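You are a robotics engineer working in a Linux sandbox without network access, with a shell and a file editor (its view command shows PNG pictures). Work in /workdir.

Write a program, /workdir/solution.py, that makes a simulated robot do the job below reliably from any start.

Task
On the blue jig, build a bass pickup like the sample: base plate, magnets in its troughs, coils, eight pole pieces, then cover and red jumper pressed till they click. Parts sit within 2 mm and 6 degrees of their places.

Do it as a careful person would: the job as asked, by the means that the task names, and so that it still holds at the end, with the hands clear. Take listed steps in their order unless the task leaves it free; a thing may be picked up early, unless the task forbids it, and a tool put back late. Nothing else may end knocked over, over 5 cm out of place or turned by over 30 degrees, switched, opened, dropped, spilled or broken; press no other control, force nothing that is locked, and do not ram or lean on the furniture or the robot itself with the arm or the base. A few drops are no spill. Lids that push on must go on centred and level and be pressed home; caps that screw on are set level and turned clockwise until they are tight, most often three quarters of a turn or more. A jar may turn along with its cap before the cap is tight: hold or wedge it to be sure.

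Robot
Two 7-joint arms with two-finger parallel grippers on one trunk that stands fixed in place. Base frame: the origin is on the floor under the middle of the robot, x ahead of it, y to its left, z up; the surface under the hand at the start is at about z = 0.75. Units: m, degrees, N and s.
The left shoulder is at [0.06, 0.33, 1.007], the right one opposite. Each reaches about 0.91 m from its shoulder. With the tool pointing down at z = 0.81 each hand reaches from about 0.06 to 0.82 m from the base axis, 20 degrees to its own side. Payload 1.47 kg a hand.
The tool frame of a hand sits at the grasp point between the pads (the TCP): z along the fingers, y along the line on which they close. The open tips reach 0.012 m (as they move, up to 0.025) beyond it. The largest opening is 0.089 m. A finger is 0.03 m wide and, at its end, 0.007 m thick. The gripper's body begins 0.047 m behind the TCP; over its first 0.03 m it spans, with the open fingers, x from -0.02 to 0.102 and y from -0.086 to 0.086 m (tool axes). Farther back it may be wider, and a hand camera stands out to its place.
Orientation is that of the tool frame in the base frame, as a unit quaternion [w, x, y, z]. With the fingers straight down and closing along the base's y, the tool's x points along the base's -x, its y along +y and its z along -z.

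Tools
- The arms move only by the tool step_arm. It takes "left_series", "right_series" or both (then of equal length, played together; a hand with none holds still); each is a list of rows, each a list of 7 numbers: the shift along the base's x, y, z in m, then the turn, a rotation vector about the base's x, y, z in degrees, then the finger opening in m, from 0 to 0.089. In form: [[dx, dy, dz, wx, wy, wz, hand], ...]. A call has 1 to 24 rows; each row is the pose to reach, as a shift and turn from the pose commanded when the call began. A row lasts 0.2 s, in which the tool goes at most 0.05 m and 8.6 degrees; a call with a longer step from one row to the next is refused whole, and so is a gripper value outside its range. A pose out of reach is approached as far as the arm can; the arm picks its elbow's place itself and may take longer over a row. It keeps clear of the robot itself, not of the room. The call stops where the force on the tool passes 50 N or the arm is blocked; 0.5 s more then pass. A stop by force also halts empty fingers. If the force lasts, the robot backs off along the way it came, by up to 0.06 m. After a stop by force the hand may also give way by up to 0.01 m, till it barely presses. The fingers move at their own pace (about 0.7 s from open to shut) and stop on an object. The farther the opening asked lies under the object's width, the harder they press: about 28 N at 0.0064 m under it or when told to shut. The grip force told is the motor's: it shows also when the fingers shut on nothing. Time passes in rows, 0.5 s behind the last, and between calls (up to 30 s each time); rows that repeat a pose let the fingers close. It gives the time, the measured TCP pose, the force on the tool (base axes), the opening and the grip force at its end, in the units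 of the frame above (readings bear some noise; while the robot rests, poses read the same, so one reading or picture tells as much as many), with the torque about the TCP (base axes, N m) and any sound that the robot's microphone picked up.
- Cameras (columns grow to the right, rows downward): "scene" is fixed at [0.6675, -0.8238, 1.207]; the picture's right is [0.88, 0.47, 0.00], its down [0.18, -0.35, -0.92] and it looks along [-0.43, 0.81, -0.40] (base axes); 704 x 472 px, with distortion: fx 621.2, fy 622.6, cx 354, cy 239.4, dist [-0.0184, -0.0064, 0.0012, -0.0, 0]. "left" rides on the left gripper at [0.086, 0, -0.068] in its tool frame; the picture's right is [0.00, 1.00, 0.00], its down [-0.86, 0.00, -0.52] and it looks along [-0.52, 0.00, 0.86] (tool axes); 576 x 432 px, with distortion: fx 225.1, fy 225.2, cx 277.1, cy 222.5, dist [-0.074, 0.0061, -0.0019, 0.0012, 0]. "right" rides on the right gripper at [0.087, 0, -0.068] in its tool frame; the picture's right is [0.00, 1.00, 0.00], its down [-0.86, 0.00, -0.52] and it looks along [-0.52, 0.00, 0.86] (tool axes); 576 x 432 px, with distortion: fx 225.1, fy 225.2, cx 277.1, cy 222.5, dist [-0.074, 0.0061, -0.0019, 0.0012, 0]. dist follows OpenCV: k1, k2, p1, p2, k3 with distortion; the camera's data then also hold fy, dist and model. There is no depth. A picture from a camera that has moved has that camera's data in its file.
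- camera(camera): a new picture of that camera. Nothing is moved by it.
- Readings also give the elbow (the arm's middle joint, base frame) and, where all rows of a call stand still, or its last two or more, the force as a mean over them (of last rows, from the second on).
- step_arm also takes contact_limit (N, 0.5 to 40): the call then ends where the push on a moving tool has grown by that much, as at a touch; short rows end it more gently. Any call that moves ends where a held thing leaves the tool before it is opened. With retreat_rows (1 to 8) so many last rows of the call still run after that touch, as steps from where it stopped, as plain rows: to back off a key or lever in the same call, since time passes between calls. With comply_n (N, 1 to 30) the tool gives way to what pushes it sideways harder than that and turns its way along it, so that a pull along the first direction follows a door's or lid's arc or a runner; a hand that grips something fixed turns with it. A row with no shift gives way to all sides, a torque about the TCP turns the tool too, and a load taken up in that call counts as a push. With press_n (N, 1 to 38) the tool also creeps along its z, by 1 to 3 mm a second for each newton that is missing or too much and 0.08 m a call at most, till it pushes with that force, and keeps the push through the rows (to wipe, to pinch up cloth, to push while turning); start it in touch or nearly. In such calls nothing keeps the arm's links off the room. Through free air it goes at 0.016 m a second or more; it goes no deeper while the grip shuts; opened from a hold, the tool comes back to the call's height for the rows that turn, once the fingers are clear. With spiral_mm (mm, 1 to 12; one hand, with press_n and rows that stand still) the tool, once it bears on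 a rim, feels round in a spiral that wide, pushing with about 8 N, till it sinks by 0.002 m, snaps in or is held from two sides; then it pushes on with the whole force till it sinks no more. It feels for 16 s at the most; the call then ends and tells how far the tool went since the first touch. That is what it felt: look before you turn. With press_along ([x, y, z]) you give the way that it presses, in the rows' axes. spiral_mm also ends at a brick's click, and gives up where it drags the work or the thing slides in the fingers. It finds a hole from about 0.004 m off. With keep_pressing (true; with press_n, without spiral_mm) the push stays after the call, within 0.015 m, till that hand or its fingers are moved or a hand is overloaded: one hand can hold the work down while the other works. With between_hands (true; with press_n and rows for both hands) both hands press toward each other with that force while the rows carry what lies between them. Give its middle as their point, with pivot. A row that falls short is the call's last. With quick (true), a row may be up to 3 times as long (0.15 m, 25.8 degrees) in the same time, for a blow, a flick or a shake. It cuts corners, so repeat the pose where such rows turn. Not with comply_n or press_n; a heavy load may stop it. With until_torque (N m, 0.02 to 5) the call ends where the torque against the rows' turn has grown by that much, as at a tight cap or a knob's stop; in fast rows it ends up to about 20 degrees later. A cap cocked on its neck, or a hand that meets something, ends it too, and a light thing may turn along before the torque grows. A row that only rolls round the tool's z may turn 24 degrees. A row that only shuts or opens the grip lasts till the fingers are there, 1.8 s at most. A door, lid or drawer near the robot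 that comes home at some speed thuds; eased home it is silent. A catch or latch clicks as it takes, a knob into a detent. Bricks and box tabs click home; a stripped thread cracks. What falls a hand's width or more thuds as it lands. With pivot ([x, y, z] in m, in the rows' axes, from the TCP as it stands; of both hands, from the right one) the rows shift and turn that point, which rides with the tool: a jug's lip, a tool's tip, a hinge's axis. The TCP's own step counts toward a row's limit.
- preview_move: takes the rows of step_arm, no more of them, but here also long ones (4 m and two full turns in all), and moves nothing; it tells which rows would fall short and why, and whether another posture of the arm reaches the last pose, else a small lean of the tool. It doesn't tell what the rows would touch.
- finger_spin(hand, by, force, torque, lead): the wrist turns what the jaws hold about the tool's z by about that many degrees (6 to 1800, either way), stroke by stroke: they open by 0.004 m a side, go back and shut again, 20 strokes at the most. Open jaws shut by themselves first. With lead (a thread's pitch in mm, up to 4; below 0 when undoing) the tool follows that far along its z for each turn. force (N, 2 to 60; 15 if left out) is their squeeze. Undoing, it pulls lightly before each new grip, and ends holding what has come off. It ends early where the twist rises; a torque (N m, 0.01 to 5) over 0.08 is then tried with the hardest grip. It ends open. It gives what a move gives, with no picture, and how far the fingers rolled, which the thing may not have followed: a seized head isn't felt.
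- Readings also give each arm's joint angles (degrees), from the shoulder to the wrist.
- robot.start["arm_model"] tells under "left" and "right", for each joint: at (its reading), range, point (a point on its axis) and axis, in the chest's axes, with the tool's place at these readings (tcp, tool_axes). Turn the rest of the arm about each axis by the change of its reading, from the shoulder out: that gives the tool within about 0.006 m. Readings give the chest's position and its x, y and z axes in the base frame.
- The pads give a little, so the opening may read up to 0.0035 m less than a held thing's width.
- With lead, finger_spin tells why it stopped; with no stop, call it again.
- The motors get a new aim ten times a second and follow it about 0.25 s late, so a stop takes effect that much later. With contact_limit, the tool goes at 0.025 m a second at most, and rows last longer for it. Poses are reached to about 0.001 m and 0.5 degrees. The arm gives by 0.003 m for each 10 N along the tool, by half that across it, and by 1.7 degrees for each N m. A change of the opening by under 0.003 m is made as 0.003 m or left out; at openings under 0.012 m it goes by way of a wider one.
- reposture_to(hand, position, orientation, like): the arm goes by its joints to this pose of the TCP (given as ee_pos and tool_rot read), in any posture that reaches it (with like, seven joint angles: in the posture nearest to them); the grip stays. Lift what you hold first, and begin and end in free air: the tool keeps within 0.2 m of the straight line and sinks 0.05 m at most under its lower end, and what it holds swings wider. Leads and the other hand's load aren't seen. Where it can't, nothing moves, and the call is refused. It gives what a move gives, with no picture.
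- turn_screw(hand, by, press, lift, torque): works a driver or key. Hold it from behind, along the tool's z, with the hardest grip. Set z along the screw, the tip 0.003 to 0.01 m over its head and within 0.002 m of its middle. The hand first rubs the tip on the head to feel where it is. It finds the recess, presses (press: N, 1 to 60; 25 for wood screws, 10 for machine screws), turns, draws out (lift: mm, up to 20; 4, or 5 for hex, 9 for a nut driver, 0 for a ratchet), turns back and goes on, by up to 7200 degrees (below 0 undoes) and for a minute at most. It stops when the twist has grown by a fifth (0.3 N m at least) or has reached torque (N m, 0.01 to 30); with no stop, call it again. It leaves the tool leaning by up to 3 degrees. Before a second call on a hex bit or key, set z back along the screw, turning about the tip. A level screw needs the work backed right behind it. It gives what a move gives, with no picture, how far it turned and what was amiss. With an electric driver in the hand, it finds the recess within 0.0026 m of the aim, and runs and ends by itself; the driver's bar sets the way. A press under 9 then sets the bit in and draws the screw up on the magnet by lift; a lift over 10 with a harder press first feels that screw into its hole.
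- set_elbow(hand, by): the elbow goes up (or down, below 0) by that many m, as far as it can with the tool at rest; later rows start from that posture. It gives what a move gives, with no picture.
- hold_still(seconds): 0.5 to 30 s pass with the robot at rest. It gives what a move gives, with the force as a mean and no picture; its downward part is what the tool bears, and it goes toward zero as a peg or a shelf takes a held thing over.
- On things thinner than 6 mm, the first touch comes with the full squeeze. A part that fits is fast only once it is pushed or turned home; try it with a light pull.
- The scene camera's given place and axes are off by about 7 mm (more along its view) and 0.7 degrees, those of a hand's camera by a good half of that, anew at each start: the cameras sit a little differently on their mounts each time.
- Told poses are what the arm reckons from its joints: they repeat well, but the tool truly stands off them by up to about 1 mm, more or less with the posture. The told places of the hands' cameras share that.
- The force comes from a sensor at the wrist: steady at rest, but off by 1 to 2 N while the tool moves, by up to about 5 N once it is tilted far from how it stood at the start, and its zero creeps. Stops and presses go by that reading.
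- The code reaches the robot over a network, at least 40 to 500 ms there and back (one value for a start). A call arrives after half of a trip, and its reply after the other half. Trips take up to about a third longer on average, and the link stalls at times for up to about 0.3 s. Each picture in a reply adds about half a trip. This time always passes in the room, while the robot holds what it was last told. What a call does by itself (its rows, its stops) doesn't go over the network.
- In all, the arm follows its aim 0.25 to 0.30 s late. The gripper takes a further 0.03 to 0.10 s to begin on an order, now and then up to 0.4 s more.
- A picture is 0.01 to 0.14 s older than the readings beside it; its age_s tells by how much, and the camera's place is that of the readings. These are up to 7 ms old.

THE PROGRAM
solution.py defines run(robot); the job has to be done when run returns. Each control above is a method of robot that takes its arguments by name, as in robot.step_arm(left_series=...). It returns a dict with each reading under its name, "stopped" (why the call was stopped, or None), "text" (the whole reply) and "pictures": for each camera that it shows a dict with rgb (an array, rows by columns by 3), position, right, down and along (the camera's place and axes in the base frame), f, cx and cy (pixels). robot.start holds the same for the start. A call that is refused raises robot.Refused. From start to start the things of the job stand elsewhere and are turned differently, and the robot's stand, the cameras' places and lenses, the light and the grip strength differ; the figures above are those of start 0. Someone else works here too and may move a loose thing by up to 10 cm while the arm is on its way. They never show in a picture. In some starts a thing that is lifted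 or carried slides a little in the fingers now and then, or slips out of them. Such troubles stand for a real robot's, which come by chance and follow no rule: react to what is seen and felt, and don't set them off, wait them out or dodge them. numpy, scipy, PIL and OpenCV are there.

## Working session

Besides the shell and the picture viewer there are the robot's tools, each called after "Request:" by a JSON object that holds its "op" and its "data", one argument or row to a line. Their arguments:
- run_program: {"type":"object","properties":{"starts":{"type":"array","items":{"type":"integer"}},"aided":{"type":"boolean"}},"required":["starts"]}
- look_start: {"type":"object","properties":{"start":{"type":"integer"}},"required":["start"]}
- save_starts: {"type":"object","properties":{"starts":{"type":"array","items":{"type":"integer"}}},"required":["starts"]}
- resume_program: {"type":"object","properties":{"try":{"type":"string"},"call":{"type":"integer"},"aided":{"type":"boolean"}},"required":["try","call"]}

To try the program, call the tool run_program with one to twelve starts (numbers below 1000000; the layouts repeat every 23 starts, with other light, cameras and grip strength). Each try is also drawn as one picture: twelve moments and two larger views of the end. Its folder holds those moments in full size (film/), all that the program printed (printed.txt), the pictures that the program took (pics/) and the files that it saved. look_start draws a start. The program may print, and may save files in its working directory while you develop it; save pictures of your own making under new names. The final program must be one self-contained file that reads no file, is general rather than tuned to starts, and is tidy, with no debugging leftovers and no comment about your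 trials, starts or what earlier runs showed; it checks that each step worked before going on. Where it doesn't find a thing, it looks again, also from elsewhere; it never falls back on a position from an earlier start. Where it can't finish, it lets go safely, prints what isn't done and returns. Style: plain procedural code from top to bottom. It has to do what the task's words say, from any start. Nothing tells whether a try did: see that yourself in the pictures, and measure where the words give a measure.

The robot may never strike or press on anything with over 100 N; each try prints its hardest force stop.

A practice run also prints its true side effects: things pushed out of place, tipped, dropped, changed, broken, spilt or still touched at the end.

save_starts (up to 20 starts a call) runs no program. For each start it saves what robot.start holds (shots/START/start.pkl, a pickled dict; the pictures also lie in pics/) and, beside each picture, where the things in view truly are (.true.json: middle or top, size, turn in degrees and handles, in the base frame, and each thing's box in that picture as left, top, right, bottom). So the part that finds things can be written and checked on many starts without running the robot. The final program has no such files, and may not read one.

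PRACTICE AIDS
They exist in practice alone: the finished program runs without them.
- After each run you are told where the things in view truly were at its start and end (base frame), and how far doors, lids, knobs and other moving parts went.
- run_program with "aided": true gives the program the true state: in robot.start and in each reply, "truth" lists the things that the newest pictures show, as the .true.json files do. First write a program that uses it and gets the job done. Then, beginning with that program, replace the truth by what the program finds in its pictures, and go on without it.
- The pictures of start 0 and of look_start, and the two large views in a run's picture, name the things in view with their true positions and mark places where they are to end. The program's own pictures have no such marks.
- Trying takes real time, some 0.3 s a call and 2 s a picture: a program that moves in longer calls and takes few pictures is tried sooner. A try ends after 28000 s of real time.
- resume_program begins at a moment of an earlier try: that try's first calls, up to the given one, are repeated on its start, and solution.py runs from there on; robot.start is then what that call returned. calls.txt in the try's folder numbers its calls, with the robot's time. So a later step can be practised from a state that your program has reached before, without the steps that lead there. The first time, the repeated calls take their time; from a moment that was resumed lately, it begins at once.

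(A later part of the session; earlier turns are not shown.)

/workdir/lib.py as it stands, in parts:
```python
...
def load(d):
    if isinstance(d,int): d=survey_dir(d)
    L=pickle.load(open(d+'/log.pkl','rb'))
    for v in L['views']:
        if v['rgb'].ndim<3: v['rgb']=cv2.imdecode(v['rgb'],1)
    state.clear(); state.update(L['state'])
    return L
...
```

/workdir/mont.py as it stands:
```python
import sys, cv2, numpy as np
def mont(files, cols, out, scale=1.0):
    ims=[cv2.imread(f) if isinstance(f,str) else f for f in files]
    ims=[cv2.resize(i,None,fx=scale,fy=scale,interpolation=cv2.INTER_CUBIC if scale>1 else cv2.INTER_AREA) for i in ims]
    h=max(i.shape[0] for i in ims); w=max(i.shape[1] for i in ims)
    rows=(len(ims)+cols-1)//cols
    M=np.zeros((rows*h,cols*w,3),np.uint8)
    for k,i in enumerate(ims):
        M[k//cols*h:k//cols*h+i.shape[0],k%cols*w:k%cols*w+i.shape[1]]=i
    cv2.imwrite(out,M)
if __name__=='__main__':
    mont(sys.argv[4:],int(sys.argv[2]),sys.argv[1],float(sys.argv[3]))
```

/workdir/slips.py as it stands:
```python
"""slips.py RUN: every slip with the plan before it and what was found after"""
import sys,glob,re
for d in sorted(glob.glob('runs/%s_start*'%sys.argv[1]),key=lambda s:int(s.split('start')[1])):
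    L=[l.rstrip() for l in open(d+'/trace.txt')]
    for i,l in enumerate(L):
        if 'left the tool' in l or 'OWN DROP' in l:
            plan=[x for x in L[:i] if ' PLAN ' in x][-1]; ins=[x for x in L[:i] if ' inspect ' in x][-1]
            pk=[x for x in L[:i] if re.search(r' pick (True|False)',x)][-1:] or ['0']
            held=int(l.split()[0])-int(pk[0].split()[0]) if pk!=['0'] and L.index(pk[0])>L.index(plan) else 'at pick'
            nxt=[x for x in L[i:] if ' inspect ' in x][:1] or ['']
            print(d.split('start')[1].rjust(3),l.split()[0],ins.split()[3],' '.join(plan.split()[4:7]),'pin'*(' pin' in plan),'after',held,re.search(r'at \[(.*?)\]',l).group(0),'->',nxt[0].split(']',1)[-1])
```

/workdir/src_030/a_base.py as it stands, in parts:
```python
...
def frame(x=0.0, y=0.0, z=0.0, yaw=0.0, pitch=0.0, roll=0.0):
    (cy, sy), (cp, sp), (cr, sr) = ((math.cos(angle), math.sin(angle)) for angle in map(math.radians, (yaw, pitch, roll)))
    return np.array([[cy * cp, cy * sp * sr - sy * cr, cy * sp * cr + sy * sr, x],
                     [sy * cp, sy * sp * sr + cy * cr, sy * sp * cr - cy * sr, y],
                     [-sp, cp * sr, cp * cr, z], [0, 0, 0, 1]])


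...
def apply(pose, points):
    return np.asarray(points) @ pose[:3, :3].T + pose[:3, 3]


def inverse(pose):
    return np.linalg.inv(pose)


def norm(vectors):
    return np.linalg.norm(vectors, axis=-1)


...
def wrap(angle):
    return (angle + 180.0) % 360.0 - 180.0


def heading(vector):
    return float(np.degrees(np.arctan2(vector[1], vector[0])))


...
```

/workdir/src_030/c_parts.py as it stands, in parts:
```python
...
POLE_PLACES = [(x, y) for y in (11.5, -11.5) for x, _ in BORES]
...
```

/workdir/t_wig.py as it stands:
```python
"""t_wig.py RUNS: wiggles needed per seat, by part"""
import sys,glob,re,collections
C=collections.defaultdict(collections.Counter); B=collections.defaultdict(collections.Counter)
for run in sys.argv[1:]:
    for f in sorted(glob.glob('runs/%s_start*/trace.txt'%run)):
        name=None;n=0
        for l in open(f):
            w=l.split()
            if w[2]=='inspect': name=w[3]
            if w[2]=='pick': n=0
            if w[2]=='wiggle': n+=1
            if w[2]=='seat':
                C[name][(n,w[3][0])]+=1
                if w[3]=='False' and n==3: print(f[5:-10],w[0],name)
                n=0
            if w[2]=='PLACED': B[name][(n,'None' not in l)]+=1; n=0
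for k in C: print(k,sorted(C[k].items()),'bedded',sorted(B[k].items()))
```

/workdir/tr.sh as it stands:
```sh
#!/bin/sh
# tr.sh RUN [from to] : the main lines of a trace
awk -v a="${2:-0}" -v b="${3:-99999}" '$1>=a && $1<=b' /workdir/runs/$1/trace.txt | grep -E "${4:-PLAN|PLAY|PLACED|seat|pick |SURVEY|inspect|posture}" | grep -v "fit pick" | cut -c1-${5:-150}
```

Request:
{"op": "run_program", "data": {
  "starts": [144,145,146,147,148,149,150,151,152,153,154,159],
  "aided": true
}}

```text
start 144: the program ran to its end; ended at 1197 s after 694 calls; force stops 0; side effects: none; picture: runs/031_start144/film.png
truly, at the start (base frame, m): base plate middle [0.728, 0.427, 0.767], turned -120.0 degrees; magnet bar middle [0.649, 0.19, 0.764], turned -93.0 degrees; wound coil middle [0.71, 0.411, 0.756], turned -57.0 degrees; magnet bar middle [0.601, 0.19, 0.764], turned -88.0 degrees; wound coil middle [0.579, 0.305, 0.756], turned -65.0 degrees; pole piece middle [0.612, 0.042, 0.759], turned 158.0 degrees; pole piece middle [0.647, -0.342, 0.759], turned -130.0 degrees; pole piece middle [0.569, -0.081, 0.759], turned 29.0 degrees; pole piece middle [0.725, -0.216, 0.759], turned 87.0 degrees; pole piece middle [0.561, -0.302, 0.759], turned 81.0 degrees; pole piece middle [0.564, -0.008, 0.759], turned 70.0 degrees; pole piece middle [0.694, -0.108, 0.759], turned -26.0 degrees; pole piece middle [0.685, 0.13, 0.759], turned 7.0 degrees; pickup cover middle [0.751, -0.139, 0.759], turned -93.0 degrees; red jumper middle [0.74, 0.267, 0.756], turned -19.0 degrees; pole rack middle [0.61, -0.18, 0.754], turned -90.0 degrees
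truly, at the end (base frame, m): base plate middle [0.714, 0.006, 0.772], turned -90.0 degrees; wound coil middle [0.704, 0.006, 0.779], turned 90.0 degrees; wound coil middle [0.725, 0.006, 0.779], turned -90.0 degrees; pole piece middle [0.703, -0.022, 0.782], turned -34.0 degrees; pole piece middle [0.725, 0.015, 0.782], turned 147.0 degrees; pole piece middle [0.704, 0.015, 0.782], turned -56.0 degrees; pole piece middle [0.725, 0.035, 0.782], turned 11.0 degrees; pole piece middle [0.725, -0.022, 0.782], turned -145.0 degrees; pole piece middle [0.703, -0.003, 0.782], turned -123.0 degrees; pole piece middle [0.725, -0.004, 0.782], turned 146.0 degrees; pole piece middle [0.704, 0.034, 0.782], turned -79.0 degrees; pickup cover middle [0.714, 0.006, 0.78], turned -90.0 degrees; red jumper middle [0.727, -0.051, 0.779], turned -17.0 degrees
The pickup is built.
real 1054 cpu 67 views 177

start 145: the program ran to its end; ended at 1651 s after 803 calls; force stops 0; side effects: none; picture: runs/031_start145/film.png
truly, at the start (base frame, m): base plate middle [0.876, 0.23, 0.756], turned -72.0 degrees; magnet bar middle [0.691, 0.102, 0.764], turned -143.0 degrees; wound coil middle [0.822, 0.11, 0.756], turned -36.0 degrees; magnet bar middle [0.66, 0.139, 0.764], turned -138.0 degrees; wound coil middle [0.728, 0.228, 0.756], turned -45.0 degrees; pole piece middle [0.71, -0.181, 0.759], turned -48.0 degrees; pole piece middle [0.318, -0.216, 0.759], turned -141.0 degrees; pole piece middle [0.581, 0.057, 0.759], turned 34.0 degrees; pole piece middle [0.343, -0.161, 0.759], turned 46.0 degrees; pole piece middle [0.501, 0.072, 0.759], turned -109.0 degrees; pole piece middle [0.504, 0.027, 0.759], turned -83.0 degrees; pole piece middle [0.547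, -0.021, 0.759], turned 137.0 degrees; pole piece middle [0.325, -0.182, 0.759], turned 7.0 degrees; pickup cover middle [0.501, -0.19, 0.759], turned -48.0 degrees; red jumper middle [0.673, 0.227, 0.756], turned -125.0 degrees; pole rack middle [0.41, -0.099, 0.754], turned -135.0 degrees
truly, at the end (base frame, m): base plate middle [0.616, -0.042, 0.772], turned -135.0 degrees; pole piece middle [0.644, -0.03, 0.782], turned 102.0 degrees; pole piece middle [0.631, -0.043, 0.782], turned -11.0 degrees; pole piece middle [0.629, -0.015, 0.782], turned -100.0 degrees; pole piece middle [0.604, -0.07, 0.782], turned -124.0 degrees; pole piece middle [0.588, -0.055, 0.782], turned 58.0 degrees; pole piece middle [0.616, -0.028, 0.782], turned 147.0 degrees; pole piece middle [0.617, -0.057, 0.782], turned -124.0 degrees; pole piece middle [0.603, -0.041, 0.782], turned 146.0 degrees; pickup cover middle [0.616, -0.042, 0.78], turned 46.0 degrees; red jumper middle [0.585, -0.092, 0.779], turned -59.0 degrees; mounted sample middle [0.403, -0.276, 0.767], turned -135.0 degrees; microfibre cloth middle [0.591, -0.381, 0.753], its own corners [[0.575, -0.206, 0.753], [0.421, -0.389, 0.754], [0.604, -0.546, 0.753], [0.758, -0.364, 0.753]], 100% lying open
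The pickup is built.
real 1430 cpu 86 views 195

start 146: the program ran to its end; ended at 1517 s after 767 calls; force stops 0; side effects: none; picture: runs/031_start146/film.png
truly, at the start (base frame, m): base plate middle [0.798, 0.196, 0.764], turned -142.0 degrees; magnet bar middle [0.695, 0.03, 0.764], turned -144.0 degrees; wound coil middle [0.807, 0.071, 0.756], turned 140.0 degrees; magnet bar middle [0.665, 0.067, 0.764], turned -139.0 degrees; wound coil middle [0.718, 0.16, 0.756], turned -11.0 degrees; pole piece middle [0.513, -0.085, 0.759], turned 173.0 degrees; pole piece middle [0.541, 0.042, 0.759], turned -168.0 degrees; pole piece middle [0.472, -0.083, 0.759], turned -7.0 degrees; pole piece middle [0.353, -0.301, 0.759], turned 89.0 degrees; pole piece middle [0.474, -0.028, 0.759], turned -106.0 degrees; pole piece middle [0.667, -0.154, 0.759], turned -51.0 degrees; pole piece middle [0.507, -0.167, 0.759], turned 30.0 degrees; pole piece middle [0.35, -0.247, 0.759], turned -94.0 degrees; pickup cover middle [0.505, -0.242, 0.759], turned -139.0 degrees; red jumper middle [0.531, -0.037, 0.756], turned -125.0 degrees; pole rack middle [0.41, -0.17, 0.754], turned -135.0 degrees
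truly, at the end (base frame, m): base plate middle [0.615, -0.112, 0.772], turned -135.0 degrees; pole piece middle [0.628, -0.084, 0.782], turned 146.0 degrees; pole piece middle [0.601, -0.111, 0.782], turned 153.0 degrees; pole piece middle [0.587, -0.125, 0.782], turned 124.0 degrees; pole piece middle [0.629, -0.113, 0.782], turned 175.0 degrees; pole piece middle [0.603, -0.14, 0.782], turned 11.0 degrees; pole piece middle [0.614, -0.098, 0.782], turned 56.0 degrees; pole piece middle [0.616, -0.127, 0.782], turned 170.0 degrees; pole piece middle [0.643, -0.1, 0.782], turned 56.0 degrees; pickup cover middle [0.615, -0.112, 0.78], turned -135.0 degrees; red jumper middle [0.584, -0.162, 0.779], turned 30.0 degrees; mounted sample middle [0.403, -0.346, 0.767], turned -135.0 degrees; microfibre cloth middle [0.591, -0.451, 0.753], its own corners [[0.575, -0.277, 0.753], [0.421, -0.46, 0.754], [0.604, -0.617, 0.753], [0.758, -0.434, 0.753]], 100% lying open; pole rack middle [0.41, -0.17, 0.754], turned -135.0 degrees
The pickup is built.
real 1297 cpu 78 views 192

start 147: the program ran to its end; ended at 1310 s after 722 calls; force stops 0; side effects: none; picture: runs/031_start147/film.png
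truly, at the start (base frame, m): base plate middle [0.652, 0.333, 0.756], turned 179.0 degrees; magnet bar middle [0.617, 0.208, 0.764], turned -90.0 degrees; wound coil middle [0.507, 0.436, 0.756], turned 50.0 degrees; magnet bar middle [0.569, 0.206, 0.764], turned -85.0 degrees; wound coil middle [0.62, 0.46, 0.756], turned -52.0 degrees; pole piece middle [0.563, 0.073, 0.759], turned -49.0 degrees; pole piece middle [0.507, -0.24, 0.759], turned -25.0 degrees; pole piece middle [0.59, -0.054, 0.759], turned 108.0 degrees; pole piece middle [0.571, 0.027, 0.759], turned 172.0 degrees; pole piece middle [0.541, 0.039, 0.759], turned 170.0 degrees; pole piece middle [0.558, -0.041, 0.759], turned 90.0 degrees; pole piece middle [0.491, -0.032, 0.759], turned -78.0 degrees; pole piece middle [0.572, -0.253, 0.759], turned -128.0 degrees; pickup cover middle [0.639, -0.126, 0.759], turned -94.0 degrees; red jumper middle [0.528, 0.289, 0.756], turned -120.0 degrees; mounted sample middle [0.68, -0.26, 0.767], turned -90.0 degrees
truly, at the end (base frame, m): base plate middle [0.666, 0.056, 0.772], turned -90.0 degrees; pole piece middle [0.655, 0.084, 0.782], turned -148.0 degrees; pole piece middle [0.677, 0.066, 0.782], turned 123.0 degrees; pole piece middle [0.677, 0.028, 0.782], turned -35.0 degrees; pole piece middle [0.655, 0.046, 0.782], turned 79.0 degrees; pole piece middle [0.677, 0.047, 0.782], turned 79.0 degrees; pole piece middle [0.655, 0.027, 0.782], turned 0.0 degrees; pole piece middle [0.655, 0.065, 0.782], turned 169.0 degrees; pole piece middle [0.677, 0.084, 0.782], turned -161.0 degrees; pickup cover middle [0.666, 0.056, 0.78], turned -90.0 degrees; red jumper middle [0.679, -0.001, 0.779], turned 135.0 degrees
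The pickup is built.
real 1215 cpu 84 views 192

start 148: the program ran to its end; ended at 1374 s after 777 calls; force stops 0; side effects: none; picture: runs/031_start148/film.png
truly, at the start (base frame, m): base plate middle [0.772, 0.3, 0.765], turned -94.0 degrees; magnet bar middle [0.709, 0.146, 0.764], turned -137.0 degrees; wound coil middle [0.732, 0.292, 0.756], turned 121.0 degrees; magnet bar middle [0.675, 0.179, 0.764], turned -132.0 degrees; wound coil middle [0.873, 0.234, 0.756], turned -109.0 degrees; pole piece middle [0.484, 0.021, 0.759], turned -134.0 degrees; pole piece middle [0.549, 0.04, 0.759], turned 106.0 degrees; pole piece middle [0.495, -0.041, 0.759], turned 144.0 degrees; pole piece middle [0.33, -0.248, 0.759], turned -81.0 degrees; pole piece middle [0.559, 0.133, 0.759], turned 25.0 degrees; pole piece middle [0.666, -0.098, 0.759], turned 53.0 degrees; pole piece middle [0.693, 0.078, 0.759], turned -15.0 degrees; pole piece middle [0.58, 0.027, 0.759], turned 63.0 degrees; pickup cover middle [0.506, -0.187, 0.759], turned -90.0 degrees; red jumper middle [0.366, -0.2, 0.756], turned -158.0 degrees; pole rack middle [0.41, -0.099, 0.754], turned -135.0 degrees
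truly, at the end (base frame, m): base plate middle [0.615, -0.043, 0.772], turned -135.0 degrees; pole piece middle [0.601, -0.043, 0.782], turned 100.0 degrees; pole piece middle [0.603, -0.071, 0.782], turned -35.0 degrees; pole piece middle [0.63, -0.045, 0.782], turned -103.0 degrees; pole piece middle [0.643, -0.031, 0.782], turned 25.0 degrees; pole piece middle [0.614, -0.029, 0.782], turned -147.0 degrees; pole piece middle [0.616, -0.058, 0.782], turned -168.0 degrees; pole piece middle [0.628, -0.016, 0.782], turned -146.0 degrees; pole piece middle [0.587, -0.056, 0.782], turned -169.0 degrees; pickup cover middle [0.615, -0.043, 0.78], turned 46.0 degrees; red jumper middle [0.584, -0.093, 0.779], turned 28.0 degrees; mounted sample middle [0.403, -0.276, 0.767], turned -135.0 degrees; microfibre cloth middle [0.591, -0.381, 0.753], its own corners [[0.575, -0.206, 0.753], [0.421, -0.389, 0.754], [0.604, -0.546, 0.753], [0.758, -0.364, 0.753]], 100% lying open
The pickup is built.
real 1238 cpu 82 views 194

start 149: the program ran to its end; ended at 1173 s after 615 calls; force stops 0; side effects: none; picture: runs/031_start149/film.png
truly, at the start (base frame, m): base plate middle [0.677, 0.39, 0.756], turned 8.0 degrees; magnet bar middle [0.572, 0.202, 0.764], turned -96.0 degrees; wound coil middle [0.58, 0.281, 0.756], turned 14.0 degrees; magnet bar middle [0.524, 0.204, 0.764], turned -91.0 degrees; wound coil middle [0.533, 0.401, 0.756], turned 1.0 degrees; pole piece middle [0.728, 0.157, 0.759], turned 22.0 degrees; pole piece middle [0.543, 0.105, 0.759], turned 175.0 degrees; pole piece middle [0.732, -0.128, 0.759], turned -105.0 degrees; pole piece middle [0.563, 0.054, 0.759], turned 16.0 degrees; pole piece middle [0.545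, -0.013, 0.759], turned -67.0 degrees; pole piece middle [0.511, 0.007, 0.759], turned 41.0 degrees; pole piece middle [0.621, -0.062, 0.759], turned -42.0 degrees; pole piece middle [0.59, -0.277, 0.759], turned -21.0 degrees; pickup cover middle [0.68, -0.11, 0.759], turned -94.0 degrees; red jumper middle [0.764, 0.176, 0.756], turned 98.0 degrees; pole rack middle [0.56, -0.13, 0.754], turned -90.0 degrees
truly, at the end (base frame, m): base plate middle [0.666, 0.055, 0.772], turned -90.0 degrees; pole piece middle [0.655, 0.027, 0.782], turned -79.0 degrees; pole piece middle [0.655, 0.046, 0.782], turned 78.0 degrees; pole piece middle [0.676, 0.027, 0.782], turned 169.0 degrees; pole piece middle [0.676, 0.046, 0.782], turned -80.0 degrees; pole piece middle [0.655, 0.065, 0.782], turned -157.0 degrees; pole piece middle [0.655, 0.084, 0.782], turned -56.0 degrees; pole piece middle [0.677, 0.065, 0.782], turned -126.0 degrees; pole piece middle [0.677, 0.084, 0.782], turned -57.0 degrees; pickup cover middle [0.666, 0.055, 0.78], turned 90.0 degrees; red jumper middle [0.679, -0.002, 0.779], turned 151.0 degrees
The pickup is built.
real 1042 cpu 64 views 151

start 150: the program ran to its end; ended at 1658 s after 849 calls; force stops 0; side effects: none; picture: runs/031_start150/film.png
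truly, at the start (base frame, m): base plate middle [0.617, 0.153, 0.756], turned 45.0 degrees; magnet bar middle [0.766, 0.189, 0.764], turned -138.0 degrees; wound coil middle [0.91, 0.398, 0.756], turned -142.0 degrees; magnet bar middle [0.732, 0.223, 0.764], turned -133.0 degrees; wound coil middle [0.876, 0.272, 0.756], turned -73.0 degrees; pole piece middle [0.549, 0.083, 0.759], turned 81.0 degrees; pole piece middle [0.61, -0.043, 0.759], turned 46.0 degrees; pole piece middle [0.433, 0.015, 0.759], turned 4.0 degrees; pole piece middle [0.349, -0.114, 0.759], turned 23.0 degrees; pole piece middle [0.632, 0.07, 0.759], turned 168.0 degrees; pole piece middle [0.369, -0.069, 0.759], turned -3.0 degrees; pole piece middle [0.522, -0.121, 0.759], turned -114.0 degrees; pole piece middle [0.565, 0.053, 0.759], turned 81.0 degrees; pickup cover middle [0.614, -0.112, 0.759], turned -129.0 degrees; red jumper middle [0.815, 0.013, 0.756], turned 68.0 degrees; mounted sample middle [0.474, -0.205, 0.767], turned -135.0 degrees
truly, at the end (base frame, m): base plate middle [0.687, 0.029, 0.772], turned -134.0 degrees; pole piece middle [0.699, 0.057, 0.782], turned -58.0 degrees; pole piece middle [0.714, 0.041, 0.782], turned -130.0 degrees; pole piece middle [0.659, 0.016, 0.782], turned -78.0 degrees; pole piece middle [0.672, 0.03, 0.782], turned -110.0 degrees; pole piece middle [0.675, 0.001, 0.782], turned -12.0 degrees; pole piece middle [0.688, 0.014, 0.782], turned -145.0 degrees; pole piece middle [0.686, 0.043, 0.782], turned 63.0 degrees; pole piece middle [0.701, 0.028, 0.782], turned -56.0 degrees; pickup cover middle [0.687, 0.029, 0.78], turned 46.0 degrees; red jumper middle [0.656, -0.021, 0.779], turned 151.0 degrees; mounted sample middle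 [0.474, -0.205, 0.767], turned -135.0 degrees
The pickup is built.
real 1495 cpu 109 views 202

start 151: the program ran to its end; ended at 1544 s after 734 calls; force stops 0; side effects: none; picture: runs/031_start151/film.png
truly, at the start (base frame, m): base plate middle [0.883, 0.236, 0.763], turned 157.0 degrees; magnet bar middle [0.762, 0.161, 0.764], turned -138.0 degrees; wound coil middle [0.695, 0.11, 0.756], turned -57.0 degrees; magnet bar middle [0.728, 0.195, 0.764], turned -133.0 degrees; wound coil middle [0.83, 0.285, 0.756], turned -179.0 degrees; pole piece middle [0.826, -0.029, 0.759], turned -83.0 degrees; pole piece middle [0.594, 0.08, 0.759], turned 51.0 degrees; pole piece middle [0.516, -0.172, 0.759], turned 52.0 degrees; pole piece middle [0.427, -0.173, 0.759], turned 131.0 degrees; pole piece middle [0.554, -0.028, 0.759], turned -79.0 degrees; pole piece middle [0.595, 0.016, 0.759], turned 61.0 degrees; pole piece middle [0.61, 0.124, 0.759], turned -19.0 degrees; pole piece middle [0.628, -0.01, 0.759], turned 110.0 degrees; pickup cover middle [0.599, -0.196, 0.759], turned -148.0 degrees; red jumper middle [0.638, 0.05, 0.756], turned 26.0 degrees; pole rack middle [0.481, -0.099, 0.754], turned -135.0 degrees
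truly, at the end (base frame, m): base plate middle [0.686, -0.043, 0.772], turned -135.0 degrees; wound coil middle [0.693, -0.051, 0.779], turned -135.0 degrees; pole piece middle [0.698, -0.015, 0.782], turned -56.0 degrees; pole piece middle [0.671, -0.042, 0.782], turned 147.0 degrees; pole piece middle [0.7, -0.044, 0.782], turned -169.0 degrees; pole piece middle [0.714, -0.031, 0.782], turned -146.0 degrees; pole piece middle [0.673, -0.071, 0.782], turned 56.0 degrees; pole piece middle [0.685, -0.029, 0.782], turned -178.0 degrees; pole piece middle [0.658, -0.056, 0.782], turned 34.0 degrees; pole piece middle [0.687, -0.058, 0.782], turned -147.0 degrees; pickup cover middle [0.686, -0.043, 0.78], turned -135.0 degrees; red jumper middle [0.655, -0.093, 0.779], turned 105.0 degrees; mounted sample middle [0.474, -0.276, 0.767], turned -135.0 degrees; microfibre cloth middle [0.661, -0.381, 0.753], its own corners [[0.645, -0.206, 0.753], [0.491, -0.389, 0.754], [0.675, -0.546, 0.753], [0.829, -0.364, 0.753]], 100% lying open
The pickup is built.
real 1352 cpu 86 views 177

start 152: the program ran to its end; ended at 1288 s after 641 calls; force stops 0; side effects: none; picture: runs/031_start152/film.png
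truly, at the start (base frame, m): base plate middle [0.798, 0.212, 0.764], turned 45.0 degrees; magnet bar middle [0.71, 0.201, 0.764], turned -131.0 degrees; wound coil middle [0.912, 0.316, 0.756], turned -113.0 degrees; magnet bar middle [0.672, 0.23, 0.764], turned -126.0 degrees; wound coil middle [0.746, 0.313, 0.756], turned -128.0 degrees; pole piece middle [0.371, 0.025, 0.759], turned -61.0 degrees; pole piece middle [0.514, 0.102, 0.759], turned 135.0 degrees; pole piece middle [0.317, -0.088, 0.759], turned -86.0 degrees; pole piece middle [0.379, -0.076, 0.759], turned -50.0 degrees; pole piece middle [0.496, -0.035, 0.759], turned 11.0 degrees; pole piece middle [0.687, -0.008, 0.759], turned -148.0 degrees; pole piece middle [0.534, 0.123, 0.759], turned -87.0 degrees; pole piece middle [0.565, 0.157, 0.759], turned 110.0 degrees; pickup cover middle [0.545, -0.053, 0.759], turned -136.0 degrees; red jumper middle [0.56, -0.127, 0.756], turned 23.0 degrees; mounted sample middle [0.438, -0.17, 0.767], turned -135.0 degrees
truly, at the end (base frame, m): base plate middle [0.651, 0.063, 0.772], turned -135.0 degrees; pickup cover middle [0.651, 0.063, 0.78], turned 45.0 degrees; red jumper middle [0.62, 0.013, 0.779], turned 173.0 degrees; mounted sample middle [0.438, -0.17, 0.767], turned -135.0 degrees
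The pickup is built.
real 1148 cpu 69 views 149

start 153: the program ran to its end; ended at 1240 s after 676 calls; force stops 0; side effects: none; picture: runs/031_start153/film.png
truly, at the start (base frame, m): base plate middle [0.88, 0.191, 0.764], turned 60.0 degrees; magnet bar middle [0.743, 0.128, 0.764], turned -154.0 degrees; wound coil middle [0.912, 0.249, 0.756], turned -174.0 degrees; magnet bar middle [0.72, 0.17, 0.764], turned -149.0 degrees; wound coil middle [0.758, 0.261, 0.756], turned -18.0 degrees; pole piece middle [0.496, 0.022, 0.759], turned -88.0 degrees; pole piece middle [0.576, -0.159, 0.759], turned -44.0 degrees; pole piece middle [0.604, 0.048, 0.759], turned 66.0 degrees; pole piece middle [0.413, -0.001, 0.759], turned -172.0 degrees; pole piece middle [0.326, -0.231, 0.759], turned 131.0 degrees; pole piece middle [0.323, -0.171, 0.759], turned -81.0 degrees; pole piece middle [0.597, 0.118, 0.759], turned -39.0 degrees; pole piece middle [0.502, 0.086, 0.759], turned -80.0 degrees; pickup cover middle [0.477, -0.161, 0.759], turned 47.0 degrees; red jumper middle [0.633, -0.223, 0.756], turned -93.0 degrees; pole rack middle [0.41, -0.099, 0.754], turned -135.0 degrees
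truly, at the end (base frame, m): base plate middle [0.616, -0.042, 0.772], turned -135.0 degrees; wound coil middle [0.608, -0.035, 0.779], turned 46.0 degrees; wound coil middle [0.624, -0.05, 0.779], turned -134.0 degrees; pole piece middle [0.601, -0.041, 0.782], turned 141.0 degrees; pole piece middle [0.628, -0.014, 0.782], turned 95.0 degrees; pole piece middle [0.604, -0.07, 0.782], turned -71.0 degrees; pole piece middle [0.617, -0.057, 0.782], turned -57.0 degrees; pole piece middle [0.643, -0.03, 0.782], turned -101.0 degrees; pole piece middle [0.63, -0.043, 0.782], turned 101.0 degrees; pole piece middle [0.615, -0.028, 0.782], turned -168.0 degrees; pole piece middle [0.588, -0.055, 0.782], turned -168.0 degrees; pickup cover middle [0.616, -0.042, 0.78], turned 46.0 degrees; red jumper middle [0.585, -0.092, 0.779], turned 47.0 degrees; mounted sample middle [0.403, -0.276, 0.767], turned -135.0 degrees; microfibre cloth middle [0.591, -0.381, 0.753], its own corners [[0.575, -0.206, 0.753], [0.421, -0.389, 0.754], [0.604, -0.546, 0.753], [0.758, -0.364, 0.753]], 100% lying open
The pickup is built.
real 1116 cpu 65 views 166

start 154: the program ran to its end; ended at 1489 s after 851 calls; force stops 0; side effects: none; picture: runs/031_start154/film.png
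truly, at the start (base frame, m): base plate middle [0.764, 0.271, 0.763], turned -29.0 degrees; magnet bar middle [0.733, 0.132, 0.764], turned -148.0 degrees; wound coil middle [0.865, 0.15, 0.756], turned 19.0 degrees; magnet bar middle [0.705, 0.171, 0.764], turned -143.0 degrees; wound coil middle [0.814, 0.235, 0.756], turned -130.0 degrees; pole piece middle [0.652, -0.093, 0.759], turned 130.0 degrees; pole piece middle [0.484, -0.139, 0.759], turned 79.0 degrees; pole piece middle [0.395, -0.037, 0.755], turned -131.0 degrees; pole piece middle [0.499, 0.044, 0.759], turned 59.0 degrees; pole piece middle [0.3, -0.123, 0.759], turned 128.0 degrees; pole piece middle [0.54, 0.056, 0.759], turned 163.0 degrees; pole piece middle [0.622, -0.132, 0.759], turned 69.0 degrees; pole piece middle [0.351, -0.174, 0.759], turned -18.0 degrees; pickup cover middle [0.525, -0.203, 0.759], turned -143.0 degrees; red jumper middle [0.581, 0.047, 0.756], turned -3.0 degrees; mounted sample middle [0.403, -0.276, 0.767], turned -135.0 degrees
truly, at the end (base frame, m): base plate middle [0.616, -0.042, 0.772], turned -135.0 degrees; pole piece middle [0.588, -0.054, 0.782], turned -146.0 degrees; pole piece middle [0.631, -0.043, 0.782], turned -146.0 degrees; pole piece middle [0.603, -0.07, 0.782], turned 19.0 degrees; pole piece middle [0.602, -0.041, 0.782], turned -79.0 degrees; pole piece middle [0.615, -0.027, 0.782], turned -110.0 degrees; pole piece middle [0.617, -0.056, 0.782], turned 34.0 degrees; pole piece middle [0.629, -0.014, 0.782], turned -151.0 degrees; pole piece middle [0.644, -0.029, 0.782], turned 125.0 degrees; pickup cover middle [0.616, -0.042, 0.78], turned -135.0 degrees; red jumper middle [0.585, -0.091, 0.779], turned -153.0 degrees; mounted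 sample middle [0.403, -0.276, 0.767], turned -135.0 degrees; microfibre cloth middle [0.591, -0.381, 0.753], its own corners [[0.575, -0.206, 0.753], [0.421, -0.389, 0.754], [0.604, -0.546, 0.753], [0.758, -0.364, 0.753]], 100% lying open
The pickup is built.
real 1363 cpu 96 views 227

start 159: the program ran to its end; ended at 1807 s after 958 calls; force stops 0; side effects: none; picture: runs/031_start159/film.png
truly, at the start (base frame, m): base plate middle [0.7, 0.365, 0.763], turned -127.0 degrees; magnet bar middle [0.656, 0.061, 0.764], turned -90.0 degrees; wound coil middle [0.776, 0.372, 0.756], turned -55.0 degrees; magnet bar middle [0.608, 0.059, 0.764], turned -85.0 degrees; wound coil middle [0.607, 0.237, 0.756], turned -24.0 degrees; pole piece middle [0.792, -0.009, 0.759], turned 41.0 degrees; pole piece middle [0.708, -0.203, 0.759], turned 103.0 degrees; pole piece middle [0.788, -0.059, 0.759], turned 100.0 degrees; pole piece middle [0.59, -0.07, 0.759], turned -75.0 degrees; pole piece middle [0.55, -0.254, 0.759], turned -56.0 degrees; pole piece middle [0.6, -0.418, 0.759], turned 45.0 degrees; pole piece middle [0.598, -0.37, 0.759], turned 122.0 degrees; pole piece middle [0.624, -0.045, 0.759], turned 108.0 degrees; pickup cover middle [0.741, -0.275, 0.759], turned -163.0 degrees; red jumper middle [0.567, -0.182, 0.756], turned 164.0 degrees; parts rest middle [0.666, 0.062, 0.756], turned -87.0 degrees
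truly, at the end (base frame, m): base plate middle [0.715, -0.095, 0.772], turned -90.0 degrees; pole piece middle [0.726, -0.085, 0.782], turned -142.0 degrees; pole piece middle [0.726, -0.066, 0.782], turned 10.0 degrees; pole piece middle [0.704, -0.123, 0.782], turned -34.0 degrees; pole piece middle [0.704, -0.085, 0.782], turned 7.0 degrees; pole piece middle [0.704, -0.104, 0.782], turned -146.0 degrees; pole piece middle [0.726, -0.104, 0.782], turned -44.0 degrees; pole piece middle [0.726, -0.123, 0.782], turned -56.0 degrees; pole piece middle [0.703, -0.066, 0.782], turned 11.0 degrees; pickup cover middle [0.715, -0.095, 0.78], turned 90.0 degrees; red jumper middle [0.727, -0.152, 0.779], turned 20.0 degrees; pole rack middle [0.61, -0.28, 0.754], turned -90.0 degrees
The pickup is built.
real 1551 cpu 146 views 243
```

```bash
cd /workdir && cp -r src src_031 && cat > verify.py <<'E'
"""verify.py RUN: last known true places of all parts in the plate's frame (dev runs only)"""
from lib import *
PL={'magnet bar':([(0,11.25),(0,-11.25)],770.5),'wound coil':([(0,11.5),(0,-11.5)],779.5),'pole piece':(POLE_PLACES,782),'pickup cover':([(0,0)],779.6),'red jumper':([(57,13)],779)}
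for run in sys.argv[1:]:
  for f in sorted(glob.glob('runs/%s_start*/log.pkl'%run)):
    L=pickle.load(open(f,'rb')); out=[]; got={}
    for T in L['truth']+[L.get('end')]:
        P=[t for t in T or [] if t['name']=='base plate']
        if not P: continue
        pl=frame(*P[0]['centre'],yaw=P[0]['yaw']); last=P[0]
        for t in T:
            if t['name'] in PL:
                q=apply(inverse(pl),t['centre'])[:2]*1000
                for k,p in enumerate(PL[t['name']][0]):
                    if norm(q-p)<5: got[t['name'],k]=(norm(q-p),t['centre'][2]*1000-PL[t['name']][1],t['tilt'],abs(wrap(2*(t['yaw']-last['yaw'])))/2 if t['name'] in('magnet bar','wound coil','pickup cover') else 0)
    v=np.abs(np.array([[a,b,min(c,180-c),d] for a,b,c,d in got.values()]))
    print(f[5:-8],len(got),'of 14; worst xy,z,tilt,yaw',np.round(v.max(0),1),'plate',np.round(apply(inverse(L['state']['bench']),last['centre'])*1000,1),round(wrap(last['yaw']-heading(L['state']['bench'][:3,0])),1))
E
python3 verify.py 030 031; python3 t_wig.py 031; grep -c "OWN DROP" runs/031_*/trace.txt | tr '\n' ' ' | sed 's#runs/031_start##g; s#/trace.txt##g'; python3 slips.py 031 | wc -l
```

```text
030_start132 14 of 14; worst xy,z,tilt,yaw [1.6 0.5 0.  0. ] plate [-1.2  0.3 22. ] -0.0
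030_start133 14 of 14; worst xy,z,tilt,yaw [1.  0.5 0.  0. ] plate [-0.9  1.1 22. ] -0.0
030_start134 14 of 14; worst xy,z,tilt,yaw [1.6 0.5 0.  1. ] plate [-0.3  0.2 22. ] 0.0
030_start135 14 of 14; worst xy,z,tilt,yaw [1.6 0.5 0.  0. ] plate [ 1.1  0.6 22. ] -0.1
030_start136 14 of 14; worst xy,z,tilt,yaw [1.5 0.5 0.  0. ] plate [ 0.1  0.7 22. ] -0.1
030_start137 14 of 14; worst xy,z,tilt,yaw [1.  0.5 0.  0. ] plate [ 0.8  0.2 22. ] 0.0
030_start138 14 of 14; worst xy,z,tilt,yaw [1.2 0.5 0.  1. ] plate [ 1.2  0.3 22. ] -0.1
030_start139 14 of 14; worst xy,z,tilt,yaw [1.1 0.5 0.  1. ] plate [-1.1  0.6 22. ] 0.1
030_start140 14 of 14; worst xy,z,tilt,yaw [1.  0.5 0.  0. ] plate [-2.   1.5 22. ] -0.0
030_start141 14 of 14; worst xy,z,tilt,yaw [1.4 0.5 0.  0. ] plate [-0.8 -1.2 22. ] 0.0
030_start142 14 of 14; worst xy,z,tilt,yaw [1.  0.5 0.  1. ] plate [-1.1  1.1 22. ] -0.1
030_start143 14 of 14; worst xy,z,tilt,yaw [1.6 0.5 0.  1. ] plate [ 1.1  0.5 22. ] -1.1
031_start144 14 of 14; worst xy,z,tilt,yaw [1.6 0.5 0.  0. ] plate [-0.8 -0.5 22. ] 0.1
031_start145 14 of 14; worst xy,z,tilt,yaw [1.9 0.5 0.  1. ] plate [-0.3  0.1 22. ] 0.1
031_start146 14 of 14; worst xy,z,tilt,yaw [1.6 0.5 0.  0. ] plate [-0.8 -0.8 22. ] 0.0
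031_start147 14 of 14; worst xy,z,tilt,yaw [1.  0.5 0.  0. ] plate [-1.1  1.4 22. ] -0.1
031_start148 14 of 14; worst xy,z,tilt,yaw [1.6 0.5 0.  1. ] plate [ 0.4  0.  22. ] -0.0
031_start149 14 of 14; worst xy,z,tilt,yaw [1.6 0.5 0.  0. ] plate [-0.5  1.5 22. ] -0.1
031_start150 14 of 14; worst xy,z,tilt,yaw [1.3 0.5 0.  1. ] plate [-1.9 -0.6 22. ] 1.0
031_start151 14 of 14; worst xy,z,tilt,yaw [1.1 0.5 0.  0. ] plate [-1.   0.2 22. ] 0.2
031_start152 14 of 14; worst xy,z,tilt,yaw [1.1 0.5 0.  0. ] plate [-0.1  0.3 22. ] 0.1
031_start153 14 of 14; worst xy,z,tilt,yaw [1.3 0.5 0.  1. ] plate [-0.9  0.  22. ] -0.0
031_start154 14 of 14; worst xy,z,tilt,yaw [1.1 0.5 0.  0. ] plate [-0.8  0.6 22. ] 0.1
031_start159 14 of 14; worst xy,z,tilt,yaw [1.8 0.5 0.  0. ] plate [ 0.6  0.7 22. ] -0.2
031_start148 425 magnet
031_start151 1224 pole
031_start153 744 pole
031_start159 440 magnet
031_start159 563 magnet
base [((0, 'F'), 5), ((0, 'T'), 12)] bedded [((0, True), 12)]
magnet [((0, 'F'), 9), ((1, 'T'), 17), ((2, 'T'), 6), ((3, 'F'), 3)] bedded [((0, True), 23), ((2, True), 1)]
coil [((0, 'F'), 10), ((0, 'T'), 8), ((1, 'T'), 14), ((2, 'T'), 2)] bedded [((0, True), 24)]
pole [((0, 'F'), 9), ((0, 'T'), 55), ((1, 'T'), 35), ((2, 'T'), 6), ((3, 'F'), 2)] bedded [((0, True), 97)]
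cover [((0, 'F'), 2), ((1, 'T'), 10), ((2, 'T'), 1), ((3, 'T'), 1)] bedded [((0, True), 12)]
red [((0, 'F'), 4), ((0, 'T'), 2), ((1, 'T'), 9), ((2, 'T'), 1)] bedded [((0, True), 12)]
144:4 145:5 146:6 147:4 148:4 149:4 150:5 151:5 152:3 153:5 154:5 159:5 60
```

```bash
cd /workdir && python3 t_wig2.py 031 | head -5; ./tr.sh 031_start159 385 445 "." 130 | grep -v "refine\|sight_jig"; ./tr.sh 031_start151 1180 1226 "." 130 | grep -v "refine"; ./tr.sh 031_start153 700 746 "." 130 | grep -v "refine"
```

```text
031_start148 425 magnet [-0.  -0.1  0.   0. ] [ 0.7 -0.8  0.   0. ]
031_start151 1224 pole [-3.   0.3  0.   1. ] [-3.   0.3  0.   1. ]
031_start153 744 pole [4.6 1.9 0.  2. ] [5.3 1.2 0.  6. ]
031_start159 440 magnet [-2.  -0.7  0.   0. ] [-3.  -0.7  0.   0. ]
031_start159 563 magnet [-2.  -0.7  0.   0. ] [-2.  -2.7  1.   0. ]
 388 v61   lower left 3.14 touch z 791.10 F [0.3 0.2 0.4]
 388 v61   FEEL magnet pick -0.86
 394 v61   lower left -0.21  z 788.00 F [0.1 0.1 0.3]
 396 v61 pick True [0.2 0.0 0.3|-0.0 -0.1 0.0] gap 10.1 F [ 0.1  0.3 -0.4]
 404 v62   fit line_up 180 [-1.8 -0.3 0.8|0.0 -0.3 -0.3] 0.89
 404 v62   fit line_up 180 [-0.1 -0.3 0.0|0.0 -0.0 -0.2] 0.69
 404 v62   goal z 793.87 [-1.0 0.5 0.2|-0.0 -0.0 -0.2]
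 408 v62   settle [-0.1 -0.5 -0.1|0.0 -0.1 0.3]
 410 v62   lower left 3.58 touch z 796.40 F [0.2 0.2 0.4]
 415 v62   wiggle (0.0016, 0.0009) z 796.30 [0.2 -1.1 2.0|0.2 -0.4 -0.3]
 417 v63   fit line_up 180 [-1.0 -0.3 0.8|0.0 -1.7 -0.3] 0.89
 417 v63   goal z 793.04 [0.3 0.2 1.0|-0.0 -1.7 -0.2]
 418 v64   fit line_up 180 [-1.4 -0.2 0.9|0.0 -0.6 -0.0] 0.97
 418 v64   fit line_up 180 [-0.1 0.1 0.0|-0.0 0.0 0.1] 0.35
 418 v64   goal z 794.05 [-1.4 0.3 0.0|-0.0 0.0 0.1]
 420 v64   settle [-0.0 0.4 -0.3|0.0 0.4 0.1]
 422 v64   lower left 3.78 touch z 796.60 F [0.1 0.  0.3]
 428 v64   wiggle (0.0024, 0.0017) z 796.30 [0.7 -1.0 2.2|0.2 -0.1 0.1]
 429 v65   fit line_up 180 [-1.7 0.2 0.5|0.0 -1.3 0.2] 0.56
 429 v65   fit line_up 180 [-0.4 0.2 0.1|-0.0 0.0 0.1] 0.46
 429 v65   goal z 793.79 [-1.2 0.6 0.3|0.0 0.0 0.2]
 431 v65   settle [0.0 -0.4 -0.7|-0.0 0.1 -0.1]
 433 v65   lower left 3.79 touch z 796.60 F [0.2 0.3 0.3]
 438 v65   wiggle (0.0034, 0.0026) z 796.30 [0.9 -1.1 2.0|0.2 -0.1 0.4]
 440 v65 seat False
1180 v136 pick True [-0.7 0.0 0.2|0.0 0.1 0.0] gap 9.7 F [ 0.6 -1.  -0.6]
1185 v137   fit line_up 16 [-2.0 -0.0 0.1|0.0 -0.0 0.0] 0.80
1185 v137   fit line_up 16 [-0.6 -0.1 0.1|0.0 -0.0 0.0] 0.10
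1185 v137   fit sight_jig 504 [-0.7 0.2 0.0|0.0 -0.1 -0.0] 1.00
1185 v137   fit sight_jig 126 [1.6 -0.2 -0.0|0.0 0.0 0.1] 0.58
1185 v137   goal z 805.42 [0.9 -0.1 -0.0|0.0 -0.0 -0.1]
1189 v137   settle [0.3 -0.2 0.1|-0.1 0.1 0.2]
1190 v137   lower left 10.72 touch z 819.40 F [ 0.7 -1.3  0.1]
1196 v137   wiggle (0.0016, 0.0009) z 819.30 [-0.8 -0.6 1.6|0.3 -0.1 0.2]
1197 v138   fit line_up 16 [-2.4 0.1 0.1|-0.0 -0.0 0.0] 0.82
1197 v138   fit line_up 16 [-0.3 -0.1 0.1|0.0 -0.0 0.0] 0.00
1197 v138   fit sight_jig 504 [-0.7 0.4 0.0|-0.0 -0.0 -0.0] 1.00
1197 v138   fit sight_jig 126 [0.0 0.1 0.0|-0.0 -0.0 0.0] 0.38
1197 v138   goal z 805.45 [-0.7 -0.5 -0.0|0.0 -0.0 -0.0]
1202 v138   settle [0.3 -0.0 -0.1|-0.1 0.1 -0.4]
1204 v138   lower left 10.52 touch z 819.20 F [ 0.7 -0.9 -0.2]
1209 v138   wiggle (0.0024, 0.0017) z 819.30 [0.7 -1.9 1.2|0.3 0.0 0.2]
1211 v139   fit line_up 16 [-2.5 0.1 0.1|-0.0 -0.0 0.0] 0.73
1211 v139   fit line_up 16 [-0.2 -0.0 0.0|0.0 -0.0 0.0] 0.00
1211 v139   fit sight_jig 504 [-0.7 0.4 0.0|0.0 -0.0 -0.0] 1.00
1211 v139   fit sight_jig 126 [0.2 -0.0 -0.0|0.0 -0.0 0.0] 0.33
1211 v139   goal z 805.44 [-0.5 -0.4 -0.0|0.0 -0.0 0.0]
1216 v139   settle [0.8 -0.7 -0.5|-0.1 0.1 0.1]
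1217 v139   lower left 10.72 touch z 819.40 F [ 0.1 -1.2 -0.4]
1223 v139   wiggle (0.0034, 0.0026) z 819.00 [0.9 -1.5 1.7|0.5 0.1 0.2]
1224 v139 seat False
 705 v97   lower left 0.43  z 795.50 F [-0.2  0.3 -0.2]
 708 v97 pick True [0.4 0.0 -0.4|0.0 -0.2 -0.0] gap 9.2 F [-0.5  0.5 -0.6]
 714 v98   fit line_up 16 [2.3 0.0 0.1|-0.0 0.0 0.0] 0.30
 714 v98   fit line_up 16 [0.2 -0.1 0.0|0.0 0.0 0.0] 0.30
 714 v98   fit sight_jig 504 [0.7 -0.0 0.0|-0.0 -0.0 0.0] 1.00
 714 v98   fit sight_jig 158 [-0.3 0.1 0.0|0.0 -0.0 0.0] 0.85
 714 v98   goal z 806.10 [-0.4 0.1 0.0|0.0 0.0 -0.1]
 716 v98   settle [-0.3 -0.1 -0.5|0.3 0.0 0.2]
 718 v98   lower left 13.39 touch z 822.10 F [-0.2  0.5  1. ]
 723 v98   wiggle (0.0016, 0.0009) z 822.00 [1.1 0.4 -0.8|-0.3 0.2 0.1]
 724 v99   fit line_up 16 [0.3 -0.0 0.0|0.0 0.0 0.0] 0.20
 724 v99   fit line_up 16 [0.1 -0.1 0.0|0.0 0.0 0.0] 0.30
 724 v99   fit sight_jig 504 [0.7 -0.2 -0.1|0.0 -0.0 -0.0] 1.00
 724 v99   fit sight_jig 158 [-0.4 -0.1 0.0|0.0 -0.0 -0.0] 0.91
 724 v99   goal z 805.98 [-0.4 -0.3 0.1|0.0 0.0 0.0]
 726 v99   settle [0.4 0.0 -0.8|-0.1 -0.1 -0.0]
 727 v99   lower left 13.29 touch z 822.00 F [0.3 1.1 0.2]
 733 v99   wiggle (0.0024, 0.0017) z 821.90 [0.4 -0.5 -0.4|0.2 0.5 -0.0]
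 734 v100   fit line_up 16 [1.1 -0.0 0.0|-0.0 0.0 0.0] 0.20
 734 v100   fit line_up 16 [0.1 -0.0 0.0|0.0 0.0 0.0] 0.20
 734 v100   fit sight_jig 504 [0.7 0.1 0.0|-0.0 0.0 -0.0] 1.00
 734 v100   fit sight_jig 158 [-0.3 -0.2 0.0|0.0 -0.0 0.1] 0.81
 734 v100   goal z 806.12 [-0.4 -0.1 -0.0|-0.0 0.0 -0.1]
 736 v100   settle [0.2 -0.3 -0.5|-0.1 -0.1 0.1]
 737 v100   lower left 13.29 touch z 822.00 F [0.1 1.  0. ]
 743 v100   wiggle (0.0034, 0.0026) z 821.90 [1.4 -1.0 -0.3|-0.1 0.4 -0.5]
 744 v100 seat False
```

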